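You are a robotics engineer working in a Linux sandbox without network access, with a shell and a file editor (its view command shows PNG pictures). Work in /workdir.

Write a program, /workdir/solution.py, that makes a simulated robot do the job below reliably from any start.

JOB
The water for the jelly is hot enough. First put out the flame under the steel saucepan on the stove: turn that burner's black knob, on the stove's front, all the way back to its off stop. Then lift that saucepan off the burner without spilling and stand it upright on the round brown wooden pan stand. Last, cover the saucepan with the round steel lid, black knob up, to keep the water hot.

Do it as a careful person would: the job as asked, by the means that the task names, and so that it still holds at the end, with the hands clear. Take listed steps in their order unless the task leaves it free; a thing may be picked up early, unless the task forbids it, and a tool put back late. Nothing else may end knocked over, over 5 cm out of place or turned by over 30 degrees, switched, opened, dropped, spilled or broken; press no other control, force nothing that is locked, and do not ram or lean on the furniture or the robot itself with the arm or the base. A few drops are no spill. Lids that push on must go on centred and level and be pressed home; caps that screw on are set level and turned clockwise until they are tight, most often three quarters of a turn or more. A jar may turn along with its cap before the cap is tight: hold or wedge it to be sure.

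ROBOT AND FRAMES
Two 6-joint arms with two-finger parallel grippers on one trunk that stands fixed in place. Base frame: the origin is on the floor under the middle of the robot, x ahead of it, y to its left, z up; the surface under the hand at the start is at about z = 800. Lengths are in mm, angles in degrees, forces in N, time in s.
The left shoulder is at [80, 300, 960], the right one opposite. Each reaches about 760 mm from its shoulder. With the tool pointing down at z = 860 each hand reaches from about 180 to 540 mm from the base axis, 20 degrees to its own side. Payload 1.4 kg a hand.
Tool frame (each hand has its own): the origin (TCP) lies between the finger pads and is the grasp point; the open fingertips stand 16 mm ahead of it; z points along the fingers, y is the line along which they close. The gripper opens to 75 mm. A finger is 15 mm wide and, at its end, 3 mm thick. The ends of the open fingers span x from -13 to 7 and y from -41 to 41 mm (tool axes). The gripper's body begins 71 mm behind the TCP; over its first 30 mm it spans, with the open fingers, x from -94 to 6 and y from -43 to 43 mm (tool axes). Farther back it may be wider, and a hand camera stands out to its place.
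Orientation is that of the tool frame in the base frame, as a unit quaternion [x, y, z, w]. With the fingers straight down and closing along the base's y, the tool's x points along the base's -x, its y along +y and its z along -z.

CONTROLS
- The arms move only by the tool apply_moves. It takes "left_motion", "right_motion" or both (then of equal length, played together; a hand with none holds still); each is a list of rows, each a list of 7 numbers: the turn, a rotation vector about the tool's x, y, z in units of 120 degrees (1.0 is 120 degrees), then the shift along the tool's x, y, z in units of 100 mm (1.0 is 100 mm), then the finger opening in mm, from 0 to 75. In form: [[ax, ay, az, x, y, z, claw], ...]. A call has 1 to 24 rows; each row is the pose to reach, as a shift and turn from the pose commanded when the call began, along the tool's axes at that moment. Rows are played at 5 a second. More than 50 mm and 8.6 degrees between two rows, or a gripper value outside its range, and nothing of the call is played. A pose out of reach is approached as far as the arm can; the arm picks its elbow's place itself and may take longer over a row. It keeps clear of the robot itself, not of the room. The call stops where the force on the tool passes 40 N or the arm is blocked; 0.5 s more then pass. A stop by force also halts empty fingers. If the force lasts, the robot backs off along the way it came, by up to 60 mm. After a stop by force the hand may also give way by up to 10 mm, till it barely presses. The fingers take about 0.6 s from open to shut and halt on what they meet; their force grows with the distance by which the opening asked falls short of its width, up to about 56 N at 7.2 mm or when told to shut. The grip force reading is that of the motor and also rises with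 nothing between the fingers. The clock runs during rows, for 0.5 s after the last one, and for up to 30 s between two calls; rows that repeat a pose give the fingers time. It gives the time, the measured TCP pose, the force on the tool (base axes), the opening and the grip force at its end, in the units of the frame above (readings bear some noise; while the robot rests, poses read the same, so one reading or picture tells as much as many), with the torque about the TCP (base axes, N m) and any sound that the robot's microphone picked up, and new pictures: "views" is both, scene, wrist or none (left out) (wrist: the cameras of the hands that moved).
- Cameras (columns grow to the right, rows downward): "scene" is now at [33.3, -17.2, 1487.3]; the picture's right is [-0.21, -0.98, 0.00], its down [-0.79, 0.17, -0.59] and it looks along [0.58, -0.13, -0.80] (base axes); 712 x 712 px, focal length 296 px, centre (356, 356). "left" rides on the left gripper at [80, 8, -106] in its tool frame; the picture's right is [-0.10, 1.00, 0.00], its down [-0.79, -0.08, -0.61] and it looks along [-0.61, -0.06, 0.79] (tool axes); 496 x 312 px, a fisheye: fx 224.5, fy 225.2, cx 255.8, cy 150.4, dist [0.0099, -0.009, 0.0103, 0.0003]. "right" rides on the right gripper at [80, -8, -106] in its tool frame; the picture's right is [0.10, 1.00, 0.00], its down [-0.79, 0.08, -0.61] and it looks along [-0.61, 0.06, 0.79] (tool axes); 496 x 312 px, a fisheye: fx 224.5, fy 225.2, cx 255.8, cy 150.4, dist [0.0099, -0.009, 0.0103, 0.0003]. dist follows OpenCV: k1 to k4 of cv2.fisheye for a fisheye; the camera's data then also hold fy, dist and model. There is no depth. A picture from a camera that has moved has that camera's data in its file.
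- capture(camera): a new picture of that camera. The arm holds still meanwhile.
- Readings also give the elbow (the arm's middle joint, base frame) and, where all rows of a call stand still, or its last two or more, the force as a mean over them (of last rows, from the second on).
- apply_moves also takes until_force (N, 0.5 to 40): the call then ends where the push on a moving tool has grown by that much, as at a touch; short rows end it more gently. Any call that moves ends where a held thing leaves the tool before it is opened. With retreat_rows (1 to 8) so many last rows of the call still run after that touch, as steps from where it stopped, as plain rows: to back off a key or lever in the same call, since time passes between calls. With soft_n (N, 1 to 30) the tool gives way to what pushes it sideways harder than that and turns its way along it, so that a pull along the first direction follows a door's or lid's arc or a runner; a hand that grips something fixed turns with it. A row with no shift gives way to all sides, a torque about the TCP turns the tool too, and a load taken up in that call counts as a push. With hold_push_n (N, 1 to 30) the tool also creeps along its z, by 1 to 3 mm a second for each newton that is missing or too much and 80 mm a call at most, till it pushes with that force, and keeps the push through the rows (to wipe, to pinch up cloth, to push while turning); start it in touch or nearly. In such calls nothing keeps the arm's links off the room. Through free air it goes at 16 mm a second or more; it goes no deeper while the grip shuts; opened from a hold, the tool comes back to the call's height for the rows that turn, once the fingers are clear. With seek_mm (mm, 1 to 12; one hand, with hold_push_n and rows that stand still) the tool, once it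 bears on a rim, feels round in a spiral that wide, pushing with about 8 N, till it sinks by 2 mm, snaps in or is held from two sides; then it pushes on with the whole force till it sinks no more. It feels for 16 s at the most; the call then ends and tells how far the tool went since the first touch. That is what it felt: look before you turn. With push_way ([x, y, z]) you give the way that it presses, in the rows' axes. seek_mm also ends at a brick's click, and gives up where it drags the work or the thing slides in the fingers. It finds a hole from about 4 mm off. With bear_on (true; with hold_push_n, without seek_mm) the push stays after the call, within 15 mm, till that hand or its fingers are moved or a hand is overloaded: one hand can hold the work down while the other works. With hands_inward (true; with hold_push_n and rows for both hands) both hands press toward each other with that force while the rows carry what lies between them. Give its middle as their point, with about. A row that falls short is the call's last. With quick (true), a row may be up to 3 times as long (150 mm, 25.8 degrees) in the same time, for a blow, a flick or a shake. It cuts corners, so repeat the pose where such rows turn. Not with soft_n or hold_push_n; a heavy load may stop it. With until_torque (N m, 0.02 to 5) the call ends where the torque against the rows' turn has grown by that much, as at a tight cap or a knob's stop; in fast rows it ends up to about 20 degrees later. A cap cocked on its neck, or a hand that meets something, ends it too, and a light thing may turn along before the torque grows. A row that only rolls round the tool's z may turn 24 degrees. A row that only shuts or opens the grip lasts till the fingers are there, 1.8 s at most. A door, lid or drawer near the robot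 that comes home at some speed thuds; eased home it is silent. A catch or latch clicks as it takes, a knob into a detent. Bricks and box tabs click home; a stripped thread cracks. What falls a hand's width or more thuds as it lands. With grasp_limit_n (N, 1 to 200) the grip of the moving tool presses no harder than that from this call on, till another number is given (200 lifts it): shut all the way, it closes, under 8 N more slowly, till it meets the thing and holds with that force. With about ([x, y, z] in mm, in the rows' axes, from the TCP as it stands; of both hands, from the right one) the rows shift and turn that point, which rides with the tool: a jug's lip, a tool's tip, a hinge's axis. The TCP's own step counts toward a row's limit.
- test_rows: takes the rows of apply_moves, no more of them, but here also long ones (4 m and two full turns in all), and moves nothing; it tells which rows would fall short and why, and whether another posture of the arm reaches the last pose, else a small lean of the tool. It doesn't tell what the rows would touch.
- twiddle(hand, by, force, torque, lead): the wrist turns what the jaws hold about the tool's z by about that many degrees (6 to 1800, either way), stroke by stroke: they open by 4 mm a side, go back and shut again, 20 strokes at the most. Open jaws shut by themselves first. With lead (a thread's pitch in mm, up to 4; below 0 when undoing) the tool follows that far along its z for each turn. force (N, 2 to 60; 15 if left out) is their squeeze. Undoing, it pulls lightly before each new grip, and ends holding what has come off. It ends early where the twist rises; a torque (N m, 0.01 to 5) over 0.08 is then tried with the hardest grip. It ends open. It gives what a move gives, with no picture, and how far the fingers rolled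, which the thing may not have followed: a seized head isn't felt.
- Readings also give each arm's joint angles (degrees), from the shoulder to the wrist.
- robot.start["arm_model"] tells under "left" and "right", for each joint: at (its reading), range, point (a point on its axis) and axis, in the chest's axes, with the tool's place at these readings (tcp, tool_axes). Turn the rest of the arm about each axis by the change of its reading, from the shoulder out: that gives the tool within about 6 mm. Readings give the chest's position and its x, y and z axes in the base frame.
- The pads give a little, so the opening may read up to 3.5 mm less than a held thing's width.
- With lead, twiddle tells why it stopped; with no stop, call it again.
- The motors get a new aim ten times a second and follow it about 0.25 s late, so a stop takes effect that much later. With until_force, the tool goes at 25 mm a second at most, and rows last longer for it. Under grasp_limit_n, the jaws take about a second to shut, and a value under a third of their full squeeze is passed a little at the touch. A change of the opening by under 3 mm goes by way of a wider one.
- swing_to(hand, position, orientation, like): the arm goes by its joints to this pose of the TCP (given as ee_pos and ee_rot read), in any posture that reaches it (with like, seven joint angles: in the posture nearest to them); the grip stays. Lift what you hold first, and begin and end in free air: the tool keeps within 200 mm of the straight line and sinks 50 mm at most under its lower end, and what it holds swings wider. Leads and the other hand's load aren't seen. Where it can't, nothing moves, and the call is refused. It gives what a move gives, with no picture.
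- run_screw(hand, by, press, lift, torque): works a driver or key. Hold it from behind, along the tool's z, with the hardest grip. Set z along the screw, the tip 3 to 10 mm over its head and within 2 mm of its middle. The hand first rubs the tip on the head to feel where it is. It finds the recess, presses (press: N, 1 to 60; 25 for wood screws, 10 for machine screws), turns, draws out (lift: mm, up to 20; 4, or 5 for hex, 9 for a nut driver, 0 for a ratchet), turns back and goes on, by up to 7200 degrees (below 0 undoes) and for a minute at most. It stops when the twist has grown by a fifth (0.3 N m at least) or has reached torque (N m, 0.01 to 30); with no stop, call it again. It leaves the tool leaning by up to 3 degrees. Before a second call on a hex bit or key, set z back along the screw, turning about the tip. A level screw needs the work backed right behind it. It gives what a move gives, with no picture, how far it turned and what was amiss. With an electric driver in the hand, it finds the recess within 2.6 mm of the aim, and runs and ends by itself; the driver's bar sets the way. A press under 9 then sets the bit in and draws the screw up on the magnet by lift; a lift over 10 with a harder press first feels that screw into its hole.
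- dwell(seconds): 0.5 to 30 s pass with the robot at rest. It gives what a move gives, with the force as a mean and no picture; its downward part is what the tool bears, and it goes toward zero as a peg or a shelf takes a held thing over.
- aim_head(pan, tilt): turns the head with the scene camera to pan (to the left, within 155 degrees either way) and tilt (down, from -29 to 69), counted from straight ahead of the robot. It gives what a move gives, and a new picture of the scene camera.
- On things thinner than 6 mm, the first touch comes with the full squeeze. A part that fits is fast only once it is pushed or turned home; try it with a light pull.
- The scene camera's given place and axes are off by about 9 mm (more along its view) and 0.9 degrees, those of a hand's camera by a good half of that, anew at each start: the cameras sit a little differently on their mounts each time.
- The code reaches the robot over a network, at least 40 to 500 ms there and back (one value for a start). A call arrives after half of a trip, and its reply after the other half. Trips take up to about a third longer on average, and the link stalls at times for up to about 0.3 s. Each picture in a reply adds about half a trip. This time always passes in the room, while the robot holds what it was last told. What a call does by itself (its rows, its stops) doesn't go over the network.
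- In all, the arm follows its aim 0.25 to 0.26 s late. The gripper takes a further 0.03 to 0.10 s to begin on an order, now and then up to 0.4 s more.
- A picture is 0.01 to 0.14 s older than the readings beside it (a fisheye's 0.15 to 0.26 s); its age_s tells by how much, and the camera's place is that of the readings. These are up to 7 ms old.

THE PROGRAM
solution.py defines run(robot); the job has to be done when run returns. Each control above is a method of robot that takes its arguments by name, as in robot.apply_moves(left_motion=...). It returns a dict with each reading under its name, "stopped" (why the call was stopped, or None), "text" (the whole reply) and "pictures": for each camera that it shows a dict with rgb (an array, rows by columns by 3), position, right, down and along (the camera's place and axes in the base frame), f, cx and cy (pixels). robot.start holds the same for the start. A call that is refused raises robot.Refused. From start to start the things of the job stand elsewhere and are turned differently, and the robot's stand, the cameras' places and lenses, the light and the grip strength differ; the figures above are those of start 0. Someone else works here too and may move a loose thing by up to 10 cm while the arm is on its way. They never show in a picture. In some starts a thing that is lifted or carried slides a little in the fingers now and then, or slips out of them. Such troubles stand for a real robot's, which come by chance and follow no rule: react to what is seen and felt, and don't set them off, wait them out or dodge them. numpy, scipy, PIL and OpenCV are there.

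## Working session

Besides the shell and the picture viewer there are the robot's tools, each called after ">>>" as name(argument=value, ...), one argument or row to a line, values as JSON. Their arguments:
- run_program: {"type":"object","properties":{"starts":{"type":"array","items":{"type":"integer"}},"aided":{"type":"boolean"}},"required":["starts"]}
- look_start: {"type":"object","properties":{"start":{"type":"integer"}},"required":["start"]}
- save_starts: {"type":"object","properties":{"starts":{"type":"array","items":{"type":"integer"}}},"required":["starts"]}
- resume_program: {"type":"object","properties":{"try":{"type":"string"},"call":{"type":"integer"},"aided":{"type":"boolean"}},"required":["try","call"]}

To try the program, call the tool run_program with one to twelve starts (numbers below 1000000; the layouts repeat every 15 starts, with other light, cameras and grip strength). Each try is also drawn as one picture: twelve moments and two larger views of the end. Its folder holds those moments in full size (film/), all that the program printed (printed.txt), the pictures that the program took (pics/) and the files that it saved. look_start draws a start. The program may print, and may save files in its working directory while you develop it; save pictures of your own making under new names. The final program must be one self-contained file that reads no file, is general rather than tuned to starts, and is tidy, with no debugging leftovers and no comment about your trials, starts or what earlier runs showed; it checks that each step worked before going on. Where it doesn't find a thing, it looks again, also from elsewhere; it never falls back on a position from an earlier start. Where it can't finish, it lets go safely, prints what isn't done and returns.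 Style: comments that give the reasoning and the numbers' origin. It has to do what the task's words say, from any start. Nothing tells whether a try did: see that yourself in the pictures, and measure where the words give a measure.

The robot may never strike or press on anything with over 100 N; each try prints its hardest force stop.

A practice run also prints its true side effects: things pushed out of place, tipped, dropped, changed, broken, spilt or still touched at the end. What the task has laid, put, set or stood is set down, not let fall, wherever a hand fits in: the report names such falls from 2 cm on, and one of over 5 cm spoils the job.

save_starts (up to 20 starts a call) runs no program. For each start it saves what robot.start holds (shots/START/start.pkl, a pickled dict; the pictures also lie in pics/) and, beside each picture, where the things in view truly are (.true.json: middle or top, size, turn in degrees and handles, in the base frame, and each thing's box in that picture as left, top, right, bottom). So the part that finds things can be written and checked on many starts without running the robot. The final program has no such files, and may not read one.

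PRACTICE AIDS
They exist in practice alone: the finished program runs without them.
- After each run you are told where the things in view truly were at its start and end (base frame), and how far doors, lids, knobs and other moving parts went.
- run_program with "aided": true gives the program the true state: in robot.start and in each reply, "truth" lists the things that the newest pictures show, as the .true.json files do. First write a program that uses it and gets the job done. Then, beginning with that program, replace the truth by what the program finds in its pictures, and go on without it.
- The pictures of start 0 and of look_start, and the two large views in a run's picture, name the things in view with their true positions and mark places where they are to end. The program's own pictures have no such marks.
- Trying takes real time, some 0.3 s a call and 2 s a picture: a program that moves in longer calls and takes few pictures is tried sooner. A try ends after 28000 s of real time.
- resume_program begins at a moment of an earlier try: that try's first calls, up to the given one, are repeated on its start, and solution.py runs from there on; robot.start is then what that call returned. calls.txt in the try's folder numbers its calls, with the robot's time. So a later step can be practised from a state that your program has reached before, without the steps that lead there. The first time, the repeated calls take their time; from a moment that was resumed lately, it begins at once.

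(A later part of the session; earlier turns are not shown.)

>>> run_program(
  starts=[2012,2013,2014],
)

```text
start 2012: the program ran to its end; ended at 208 s after 141 calls; force stops 0; side effects: none; picture: runs/031_start2012/film.png
truly, at the start (base frame, mm): left burner knob middle [629.0, -147.0, 856.0], turned to 90.0 degrees (shut 0.0, open 140.0); steel saucepan middle [747.0, -144.0, 970.0], turned 175.0 degrees; wooden pan stand middle [405.0, 237.0, 807.0], turned 59.0 degrees; saucepan lid middle [400.0, -111.0, 816.0], turned 131.0 degrees; blue measuring spoon middle [494.0, -285.0, 808.0], turned 7.0 degrees; banana slice middle [646.0, 368.0, 818.0], turned -41.0 degrees; banana slice middle [646.0, 369.0, 809.0], turned -35.0 degrees; banana slice middle [642.0, 413.0, 818.0], turned -84.0 degrees; banana slice middle [643.0, 411.0, 809.0], turned -76.0 degrees; spoilt banana slice middle [684.0, 340.0, 809.0], turned 96.0 degrees; banana slice middle [652.0, 447.0, 818.0], turned 30.0 degrees; banana slice middle [677.0, 393.0, 816.0], turned -34.0 degrees; banana slice middle [673.0, 395.0, 808.0], turned -27.0 degrees; right burner knob middle [629.0, -502.0, 856.0], turned to 0.0 degrees (shut 0.0, open 140.0); mango cube middle [704.0, 363.0, 825.0], turned -153.0 degrees; mango cube middle [704.0, 361.0, 812.0], turned -151.0 degrees
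truly, at the end (base frame, mm): left burner knob middle [629.0, -147.0, 856.0], turned to 0.0 degrees (shut 0.0, open 140.0); steel saucepan middle [401.0, 174.0, 871.0], turned -89.0 degrees; wooden pan stand middle [405.0, 237.0, 806.0], turned 59.0 degrees; saucepan lid middle [401.0, 243.0, 907.0], turned 168.0 degrees; blue measuring spoon middle [494.0, -285.0, 808.0], turned 7.0 degrees; right burner knob middle [629.0, -502.0, 856.0], turned to 0.0 degrees (shut 0.0, open 140.0); banana slice middle [642.0, 413.0, 818.0], turned -84.0 degrees; black grape middle [637.0, 620.0, 812.0], turned -111.0 degrees; banana slice middle [652.0, 447.0, 818.0], turned 30.0 degrees; green grape middle [632.0, 643.0, 812.0], turned -24.0 degrees; banana slice middle [643.0, 411.0, 809.0], turned -76.0 degrees; banana slice middle [652.0, 447.0, 809.0], turned 21.0 degrees; green grape middle [649.0, 598.0, 812.0], turned 82.0 degrees; tea towel middle [498.0, -838.0, 803.0], its own corners [[331.0, -724.0, 801.0], [333.0, -729.0, 803.0], [340.0, -728.0, 804.0], [344.0, -728.0, 806.0]], 26% lying open; banana slice middle [646.0, 368.0, 818.0], turned -41.0 degrees; black grape middle [666.0, 582.0, 812.0], turned 69.0 degrees
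truly, parts that move: left burner knob turns from 0 (shut) to 140 (open) degrees: 90 at the start, -0 to 90 on the way, 0 at the end; right burner knob turns from 0 (shut) to 140 (open) degrees: 0 at the start, 0 to 0 on the way, 0 at the end; right crockery cupboard door turns from 0 (shut) to 108 (open) degrees: 0 at the start, 0 to 0 on the way, 0 at the end
Mishap: the left hand does not see the lid
Done: the flame is out, and the pan stands covered on its stand.

start 2013: the program ran to its end; ended at 189 s after 137 calls; force stops 0; side effects: none; picture: runs/031_start2013/film.png
truly, at the start (base frame, mm): left burner knob middle [579.0, 53.0, 856.0], turned to 90.0 degrees (shut 0.0, open 140.0); steel saucepan middle [697.0, 56.0, 970.0], turned 175.0 degrees; wooden pan stand middle [418.0, 345.0, 807.0], turned -20.0 degrees; saucepan lid middle [464.0, 108.0, 816.0], turned 175.0 degrees; blue measuring spoon middle [444.0, -144.0, 808.0], turned 7.0 degrees; right burner knob middle [579.0, -302.0, 856.0], turned to 0.0 degrees (shut 0.0, open 140.0); round cake mould middle [645.0, 365.0, 829.0], turned -90.0 degrees; tea towel middle [448.0, -638.0, 803.0], its own corners [[281.0, -524.0, 801.0], [283.0, -529.0, 803.0], [290.0, -528.0, 804.0], [294.0, -528.0, 806.0]], 26% lying open; banana slice middle [596.0, 568.0, 818.0], turned -41.0 degrees; banana slice middle [596.0, 569.0, 809.0], turned -35.0 degrees; spoilt banana slice middle [634.0, 540.0, 809.0], turned 96.0 degrees; drip tray middle [757.0, -301.0, 884.0], turned -90.0 degrees; burner head middle [757.0, -301.0, 884.0], turned -90.0 degrees; pan support middle [757.0, -301.0, 901.0], turned -90.0 degrees; mango cube middle [654.0, 563.0, 825.0], turned -153.0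 degrees; mango cube middle [654.0, 561.0, 812.0], turned -151.0 degrees
truly, at the end (base frame, mm): left burner knob middle [579.0, 53.0, 856.0], turned to 0.0 degrees (shut 0.0, open 140.0); steel saucepan middle [422.0, 280.0, 871.0], turned -89.0 degrees; wooden pan stand middle [418.0, 345.0, 806.0], turned -20.0 degrees; saucepan lid middle [421.0, 348.0, 907.0], turned -152.0 degrees; tea towel middle [448.0, -638.0, 803.0], its own corners [[281.0, -524.0, 801.0], [283.0, -529.0, 803.0], [290.0, -528.0, 804.0], [294.0, -528.0, 806.0]], 26% lying open; banana slice middle [596.0, 568.0, 818.0], turned -41.0 degrees; banana slice middle [596.0, 569.0, 809.0], turned -35.0 degrees; banana slice middle [592.0, 613.0, 818.0], turned -84.0 degrees; banana slice middle [593.0, 611.0, 809.0], turned -76.0 degrees; right burner knob middle [579.0, -302.0, 856.0], turned to 0.0 degrees (shut 0.0, open 140.0); banana slice middle [602.0, 647.0, 818.0], turned 30.0 degrees; banana slice middle [602.0, 647.0, 809.0], turned 21.0 degrees; banana slice middle [627.0, 593.0, 816.0], turned -34.0 degrees; spoilt banana slice middle [634.0, 540.0, 809.0], turned 96.0 degrees; mango cube middle [654.0, 563.0, 825.0], turned -153.0 degrees; mango cube middle [654.0, 561.0, 812.0], turned -151.0 degrees
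truly, parts that move: left burner knob turns from 0 (shut) to 140 (open) degrees: 90 at the start, -0 to 90.2 on the way, 0 at the end; right burner knob turns from 0 (shut) to 140 (open) degrees: 0 at the start, 0 to 0 on the way, 0 at the end; right crockery cupboard door turns from 0 (shut) to 108 (open) degrees: 0 at the start, 0 to 0 on the way, 0 at the end
Done: the flame is out, and the pan stands covered on its stand.

start 2014: the program ran to its end; ended at 222 s after 170 calls; force stops 0; side effects: none; picture: runs/031_start2014/film.png
truly, at the start (base frame, mm): left burner knob middle [579.0, 3.0, 856.0], turned to 90.0 degrees (shut 0.0, open 140.0); steel saucepan middle [697.0, 6.0, 970.0], turned 175.0 degrees; wooden pan stand middle [406.0, -8.0, 807.0], turned -64.0 degrees; saucepan lid middle [400.0, -284.0, 816.0], turned -90.0 degrees; blue measuring spoon middle [444.0, -417.0, 808.0], turned 7.0 degrees; right burner knob middle [579.0, -352.0, 856.0], turned to 0.0 degrees (shut 0.0, open 140.0); round cake mould middle [645.0, 315.0, 829.0], turned -90.0 degrees; banana slice middle [596.0, 518.0, 818.0], turned -41.0 degrees; banana slice middle [596.0, 519.0, 809.0], turned -35.0 degrees; spoilt banana slice middle [634.0, 490.0, 809.0], turned 96.0 degrees; banana slice middle [592.0, 563.0, 818.0], turned -84.0 degrees; banana slice middle [593.0, 561.0, 809.0], turned -76.0 degrees; mango cube middle [654.0, 513.0, 825.0], turned -153.0 degrees; banana slice middle [627.0, 543.0, 816.0], turned -34.0 degrees; banana slice middle [623.0, 545.0, 808.0], turned -27.0 degrees; mango cube middle [658.0, 540.0, 826.0], turned 87.0 degrees
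truly, at the end (base frame, mm): left burner knob middle [579.0, 3.0, 856.0], turned to 0.0 degrees (shut 0.0, open 140.0); steel saucepan middle [363.0, -65.0, 871.0], turned -122.0 degrees; wooden pan stand middle [406.0, -8.0, 806.0], turned -64.0 degrees; saucepan lid middle [401.0, -6.0, 907.0], turned -54.0 degrees; blue measuring spoon middle [444.0, -417.0, 808.0], turned 7.0 degrees; tea towel middle [448.0, -688.0, 803.0], its own corners [[281.0, -574.0, 801.0], [283.0, -579.0, 803.0], [290.0, -578.0, 804.0], [294.0, -578.0, 806.0]], 26% lying open; banana slice middle [596.0, 518.0, 818.0], turned -41.0 degrees; banana slice middle [592.0, 563.0, 818.0], turned -84.0 degrees; banana slice middle [596.0, 519.0, 809.0], turned -35.0 degrees; banana slice middle [593.0, 561.0, 809.0], turned -76.0 degrees; right burner knob middle [579.0, -352.0, 856.0], turned to 0.0 degrees (shut 0.0, open 140.0); banana slice middle [602.0, 597.0, 818.0], turned 30.0 degrees; banana slice middle [627.0, 543.0, 816.0], turned -34.0 degrees; spoilt banana slice middle [634.0, 490.0, 809.0], turned 96.0 degrees; mango cube middle [654.0, 513.0, 825.0], turned -153.0 degrees; mango cube middle [658.0, 540.0, 826.0], turned 87.0 degrees
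truly, parts that move: left burner knob turns from 0 (shut) to 140 (open) degrees: 90 at the start, -0 to 90 on the way, 0 at the end; right burner knob turns from 0 (shut) to 140 (open) degrees: 0 at the start, 0 to 0 on the way, 0 at the end
Mishap: the right arm stopped in row 10 (right hand): the held thing left the tool; the commanded pose is now the measured one
Mishap: the right arm stopped in row 10 (right hand): the held thing left the tool; the commanded pose is now the measured one
Done: the flame is out, and the pan stands covered on its stand.
```

```bash
cd /workdir/runs; python3 - <<'E'
from PIL import Image, ImageDraw
import os
rows=[]
for r in ['030_start2001','030_start2008','030_start2002','030_start2005','030_start2011']:
    ns=[n for n in sorted(os.listdir(r+'/pics')) if n.endswith('scene.png')]
    print(r, ns)
    # the scene picture that ends each group of consecutive ones, from the pan's standing on
    nums=[int(n[:3]) for n in ns]
    pick=[n for n,a,b in zip(ns,nums,nums[1:]+[999]) if b-a>10][-6:]
    rows.append((r,pick))
im=Image.new('RGB',(330*6,220*len(rows)))
for j,(r,pick) in enumerate(rows):
    for i,n in enumerate(pick):
        p=Image.open(f'{r}/pics/{n}').convert('RGB').crop((190,280,520,500))
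        ImageDraw.Draw(p).text((4,4),r[9:]+' '+n,fill=(255,255,0)); im.paste(p,(i*330,j*220))
im.save('/tmp/s30.png')
E
```

```text
030_start2001 ['000_scene.png', '011_scene.png', '056_scene.png', '057_scene.png', '073_scene.png', '075_scene.png', '077_scene.png', '081_scene.png', '087_scene.png', '088_scene.png', '089_scene.png', '118_scene.png', '119_scene.png', '151_scene.png', '152_scene.png', '184_scene.png', '185_scene.png', '213_scene.png', '230_scene.png']
030_start2008 ['000_scene.png', '011_scene.png', '057_scene.png', '058_scene.png', '075_scene.png', '077_scene.png', '079_scene.png', '085_scene.png', '086_scene.png', '087_scene.png', '120_scene.png', '121_scene.png', '148_scene.png', '164_scene.png']
030_start2002 ['000_scene.png', '011_scene.png', '057_scene.png', '058_scene.png', '075_scene.png', '076_scene.png', '091_scene.png', '093_scene.png', '095_scene.png', '101_scene.png', '102_scene.png', '103_scene.png', '135_scene.png', '154_scene.png']
030_start2005 ['000_scene.png', '011_scene.png', '061_scene.png', '062_scene.png', '077_scene.png', '079_scene.png', '081_scene.png', '087_scene.png', '088_scene.png', '089_scene.png', '114_scene.png', '115_scene.png', '142_scene.png', '157_scene.png']
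030_start2011 ['000_scene.png', '011_scene.png', '057_scene.png', '058_scene.png', '074_scene.png', '076_scene.png', '078_scene.png', '082_scene.png', '088_scene.png', '089_scene.png', '090_scene.png', '116_scene.png', '117_scene.png', '144_scene.png', '162_scene.png']
```

View /tmp/s30.png

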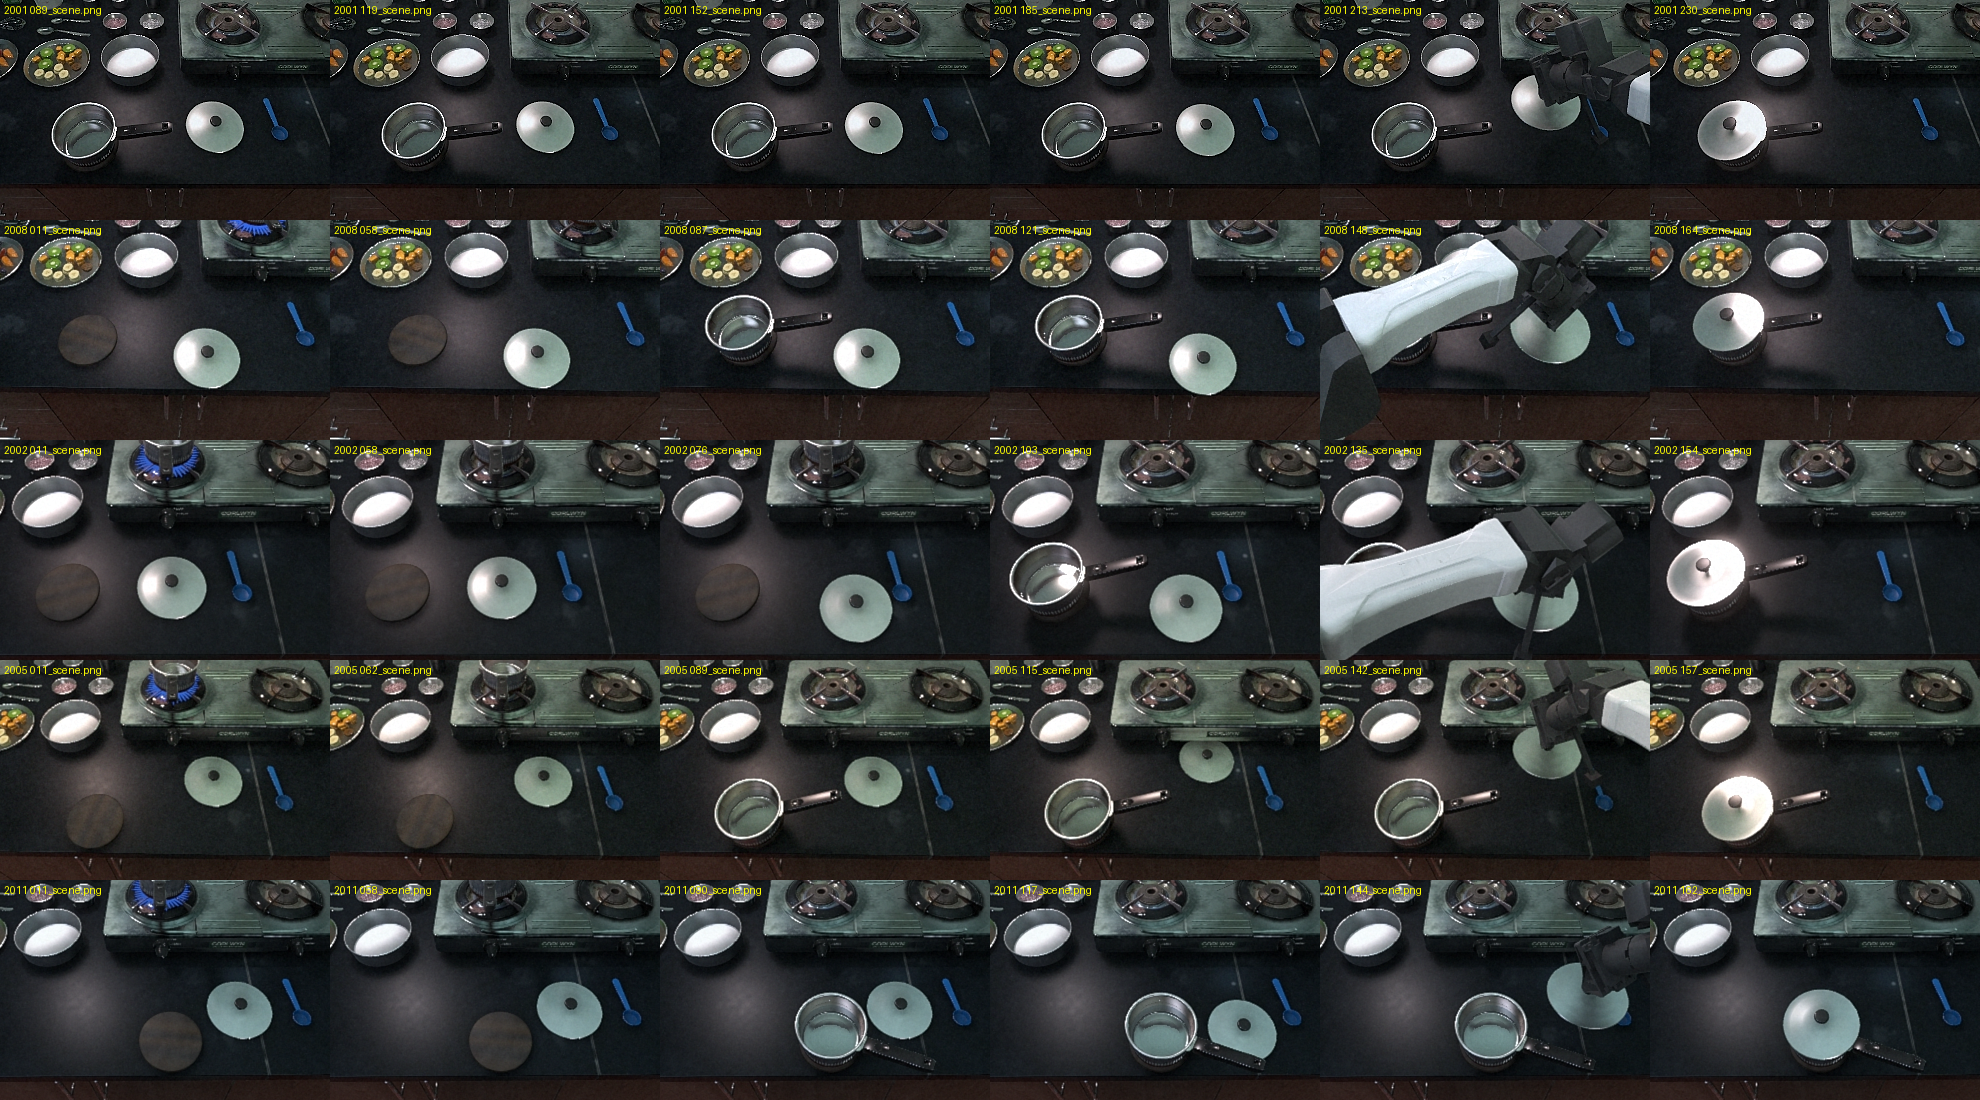

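```bash
cd /workdir/runs; python3 - <<'E'
from PIL import Image, ImageDraw
import os
rows=[]
for r in ['031_start2012','031_start2013','031_start2014']:
    ns=[n for n in sorted(os.listdir(r+'/pics')) if n.endswith('scene.png')]
    nums=[int(n[:3]) for n in ns]
    rows.append((r,[n for n,a,b in zip(ns,nums,nums[1:]+[999]) if b-a>10][-6:]))
im=Image.new('RGB',(330*6,220*len(rows)))
for j,(r,pick) in enumerate(rows):
    for i,n in enumerate(pick):
        p=Image.open(f'{r}/pics/{n}').convert('RGB').crop((220,280,550,500))
        ImageDraw.Draw(p).text((4,4),r[9:]+' '+n,fill=(255,255,0)); im.paste(p,(i*330,j*220))
im.save('/tmp/s31.png')
E
cd /workdir; cmp solution.py runs/031_start2014/solution.py && echo "same as tested"; grep -n "open(\|pickle\|truth\|#DEV\|note(" solution.py; python3 -m pyflakes solution.py; awk 'length>120' solution.py | wc -l
```

```text
same as tested
0
python3.13: No module named pyflakes
```

View /tmp/s31.png

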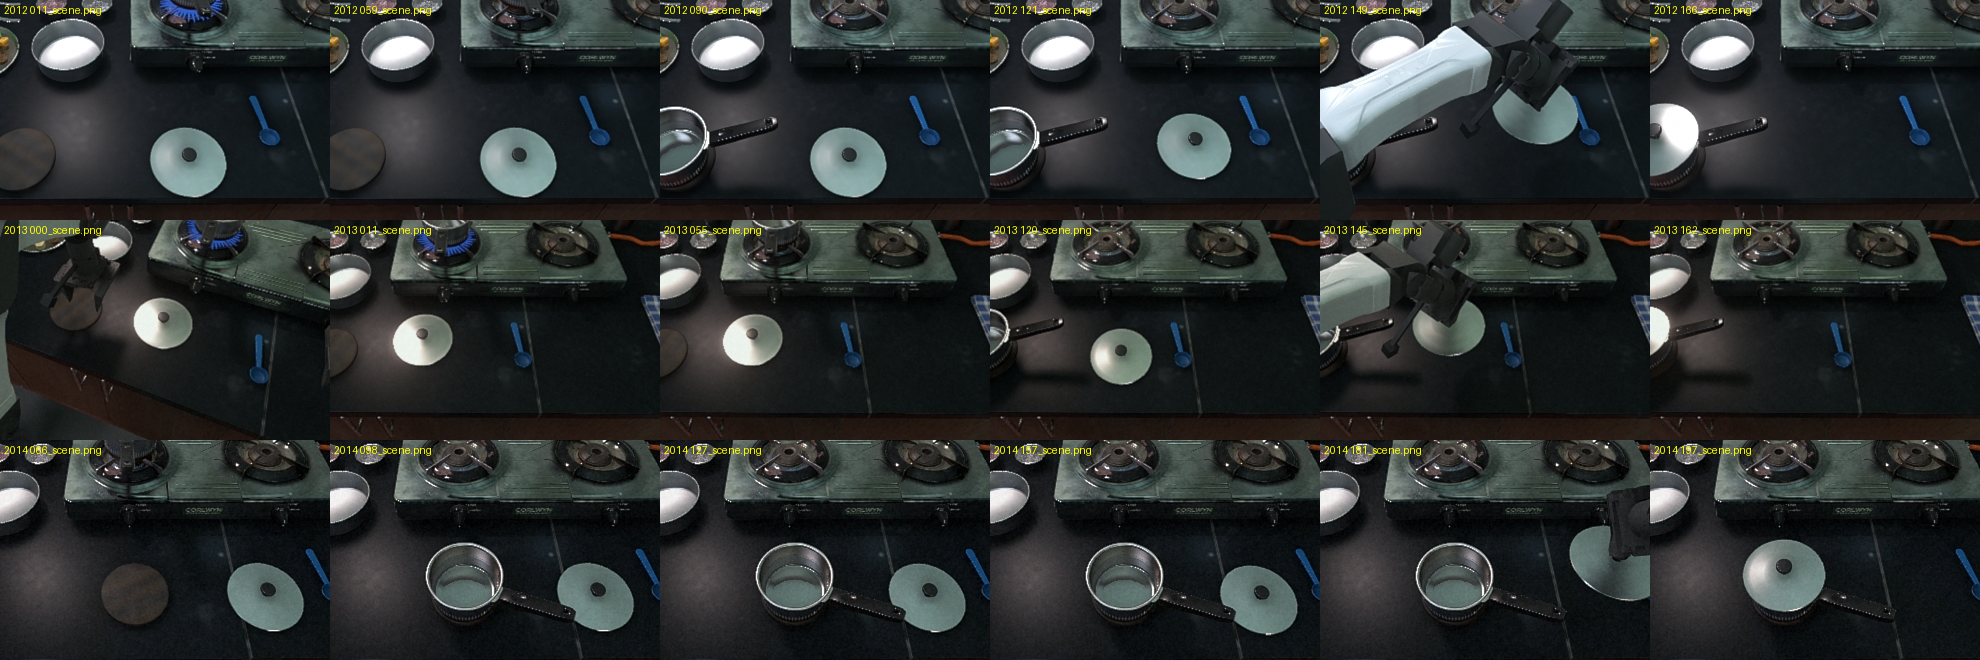

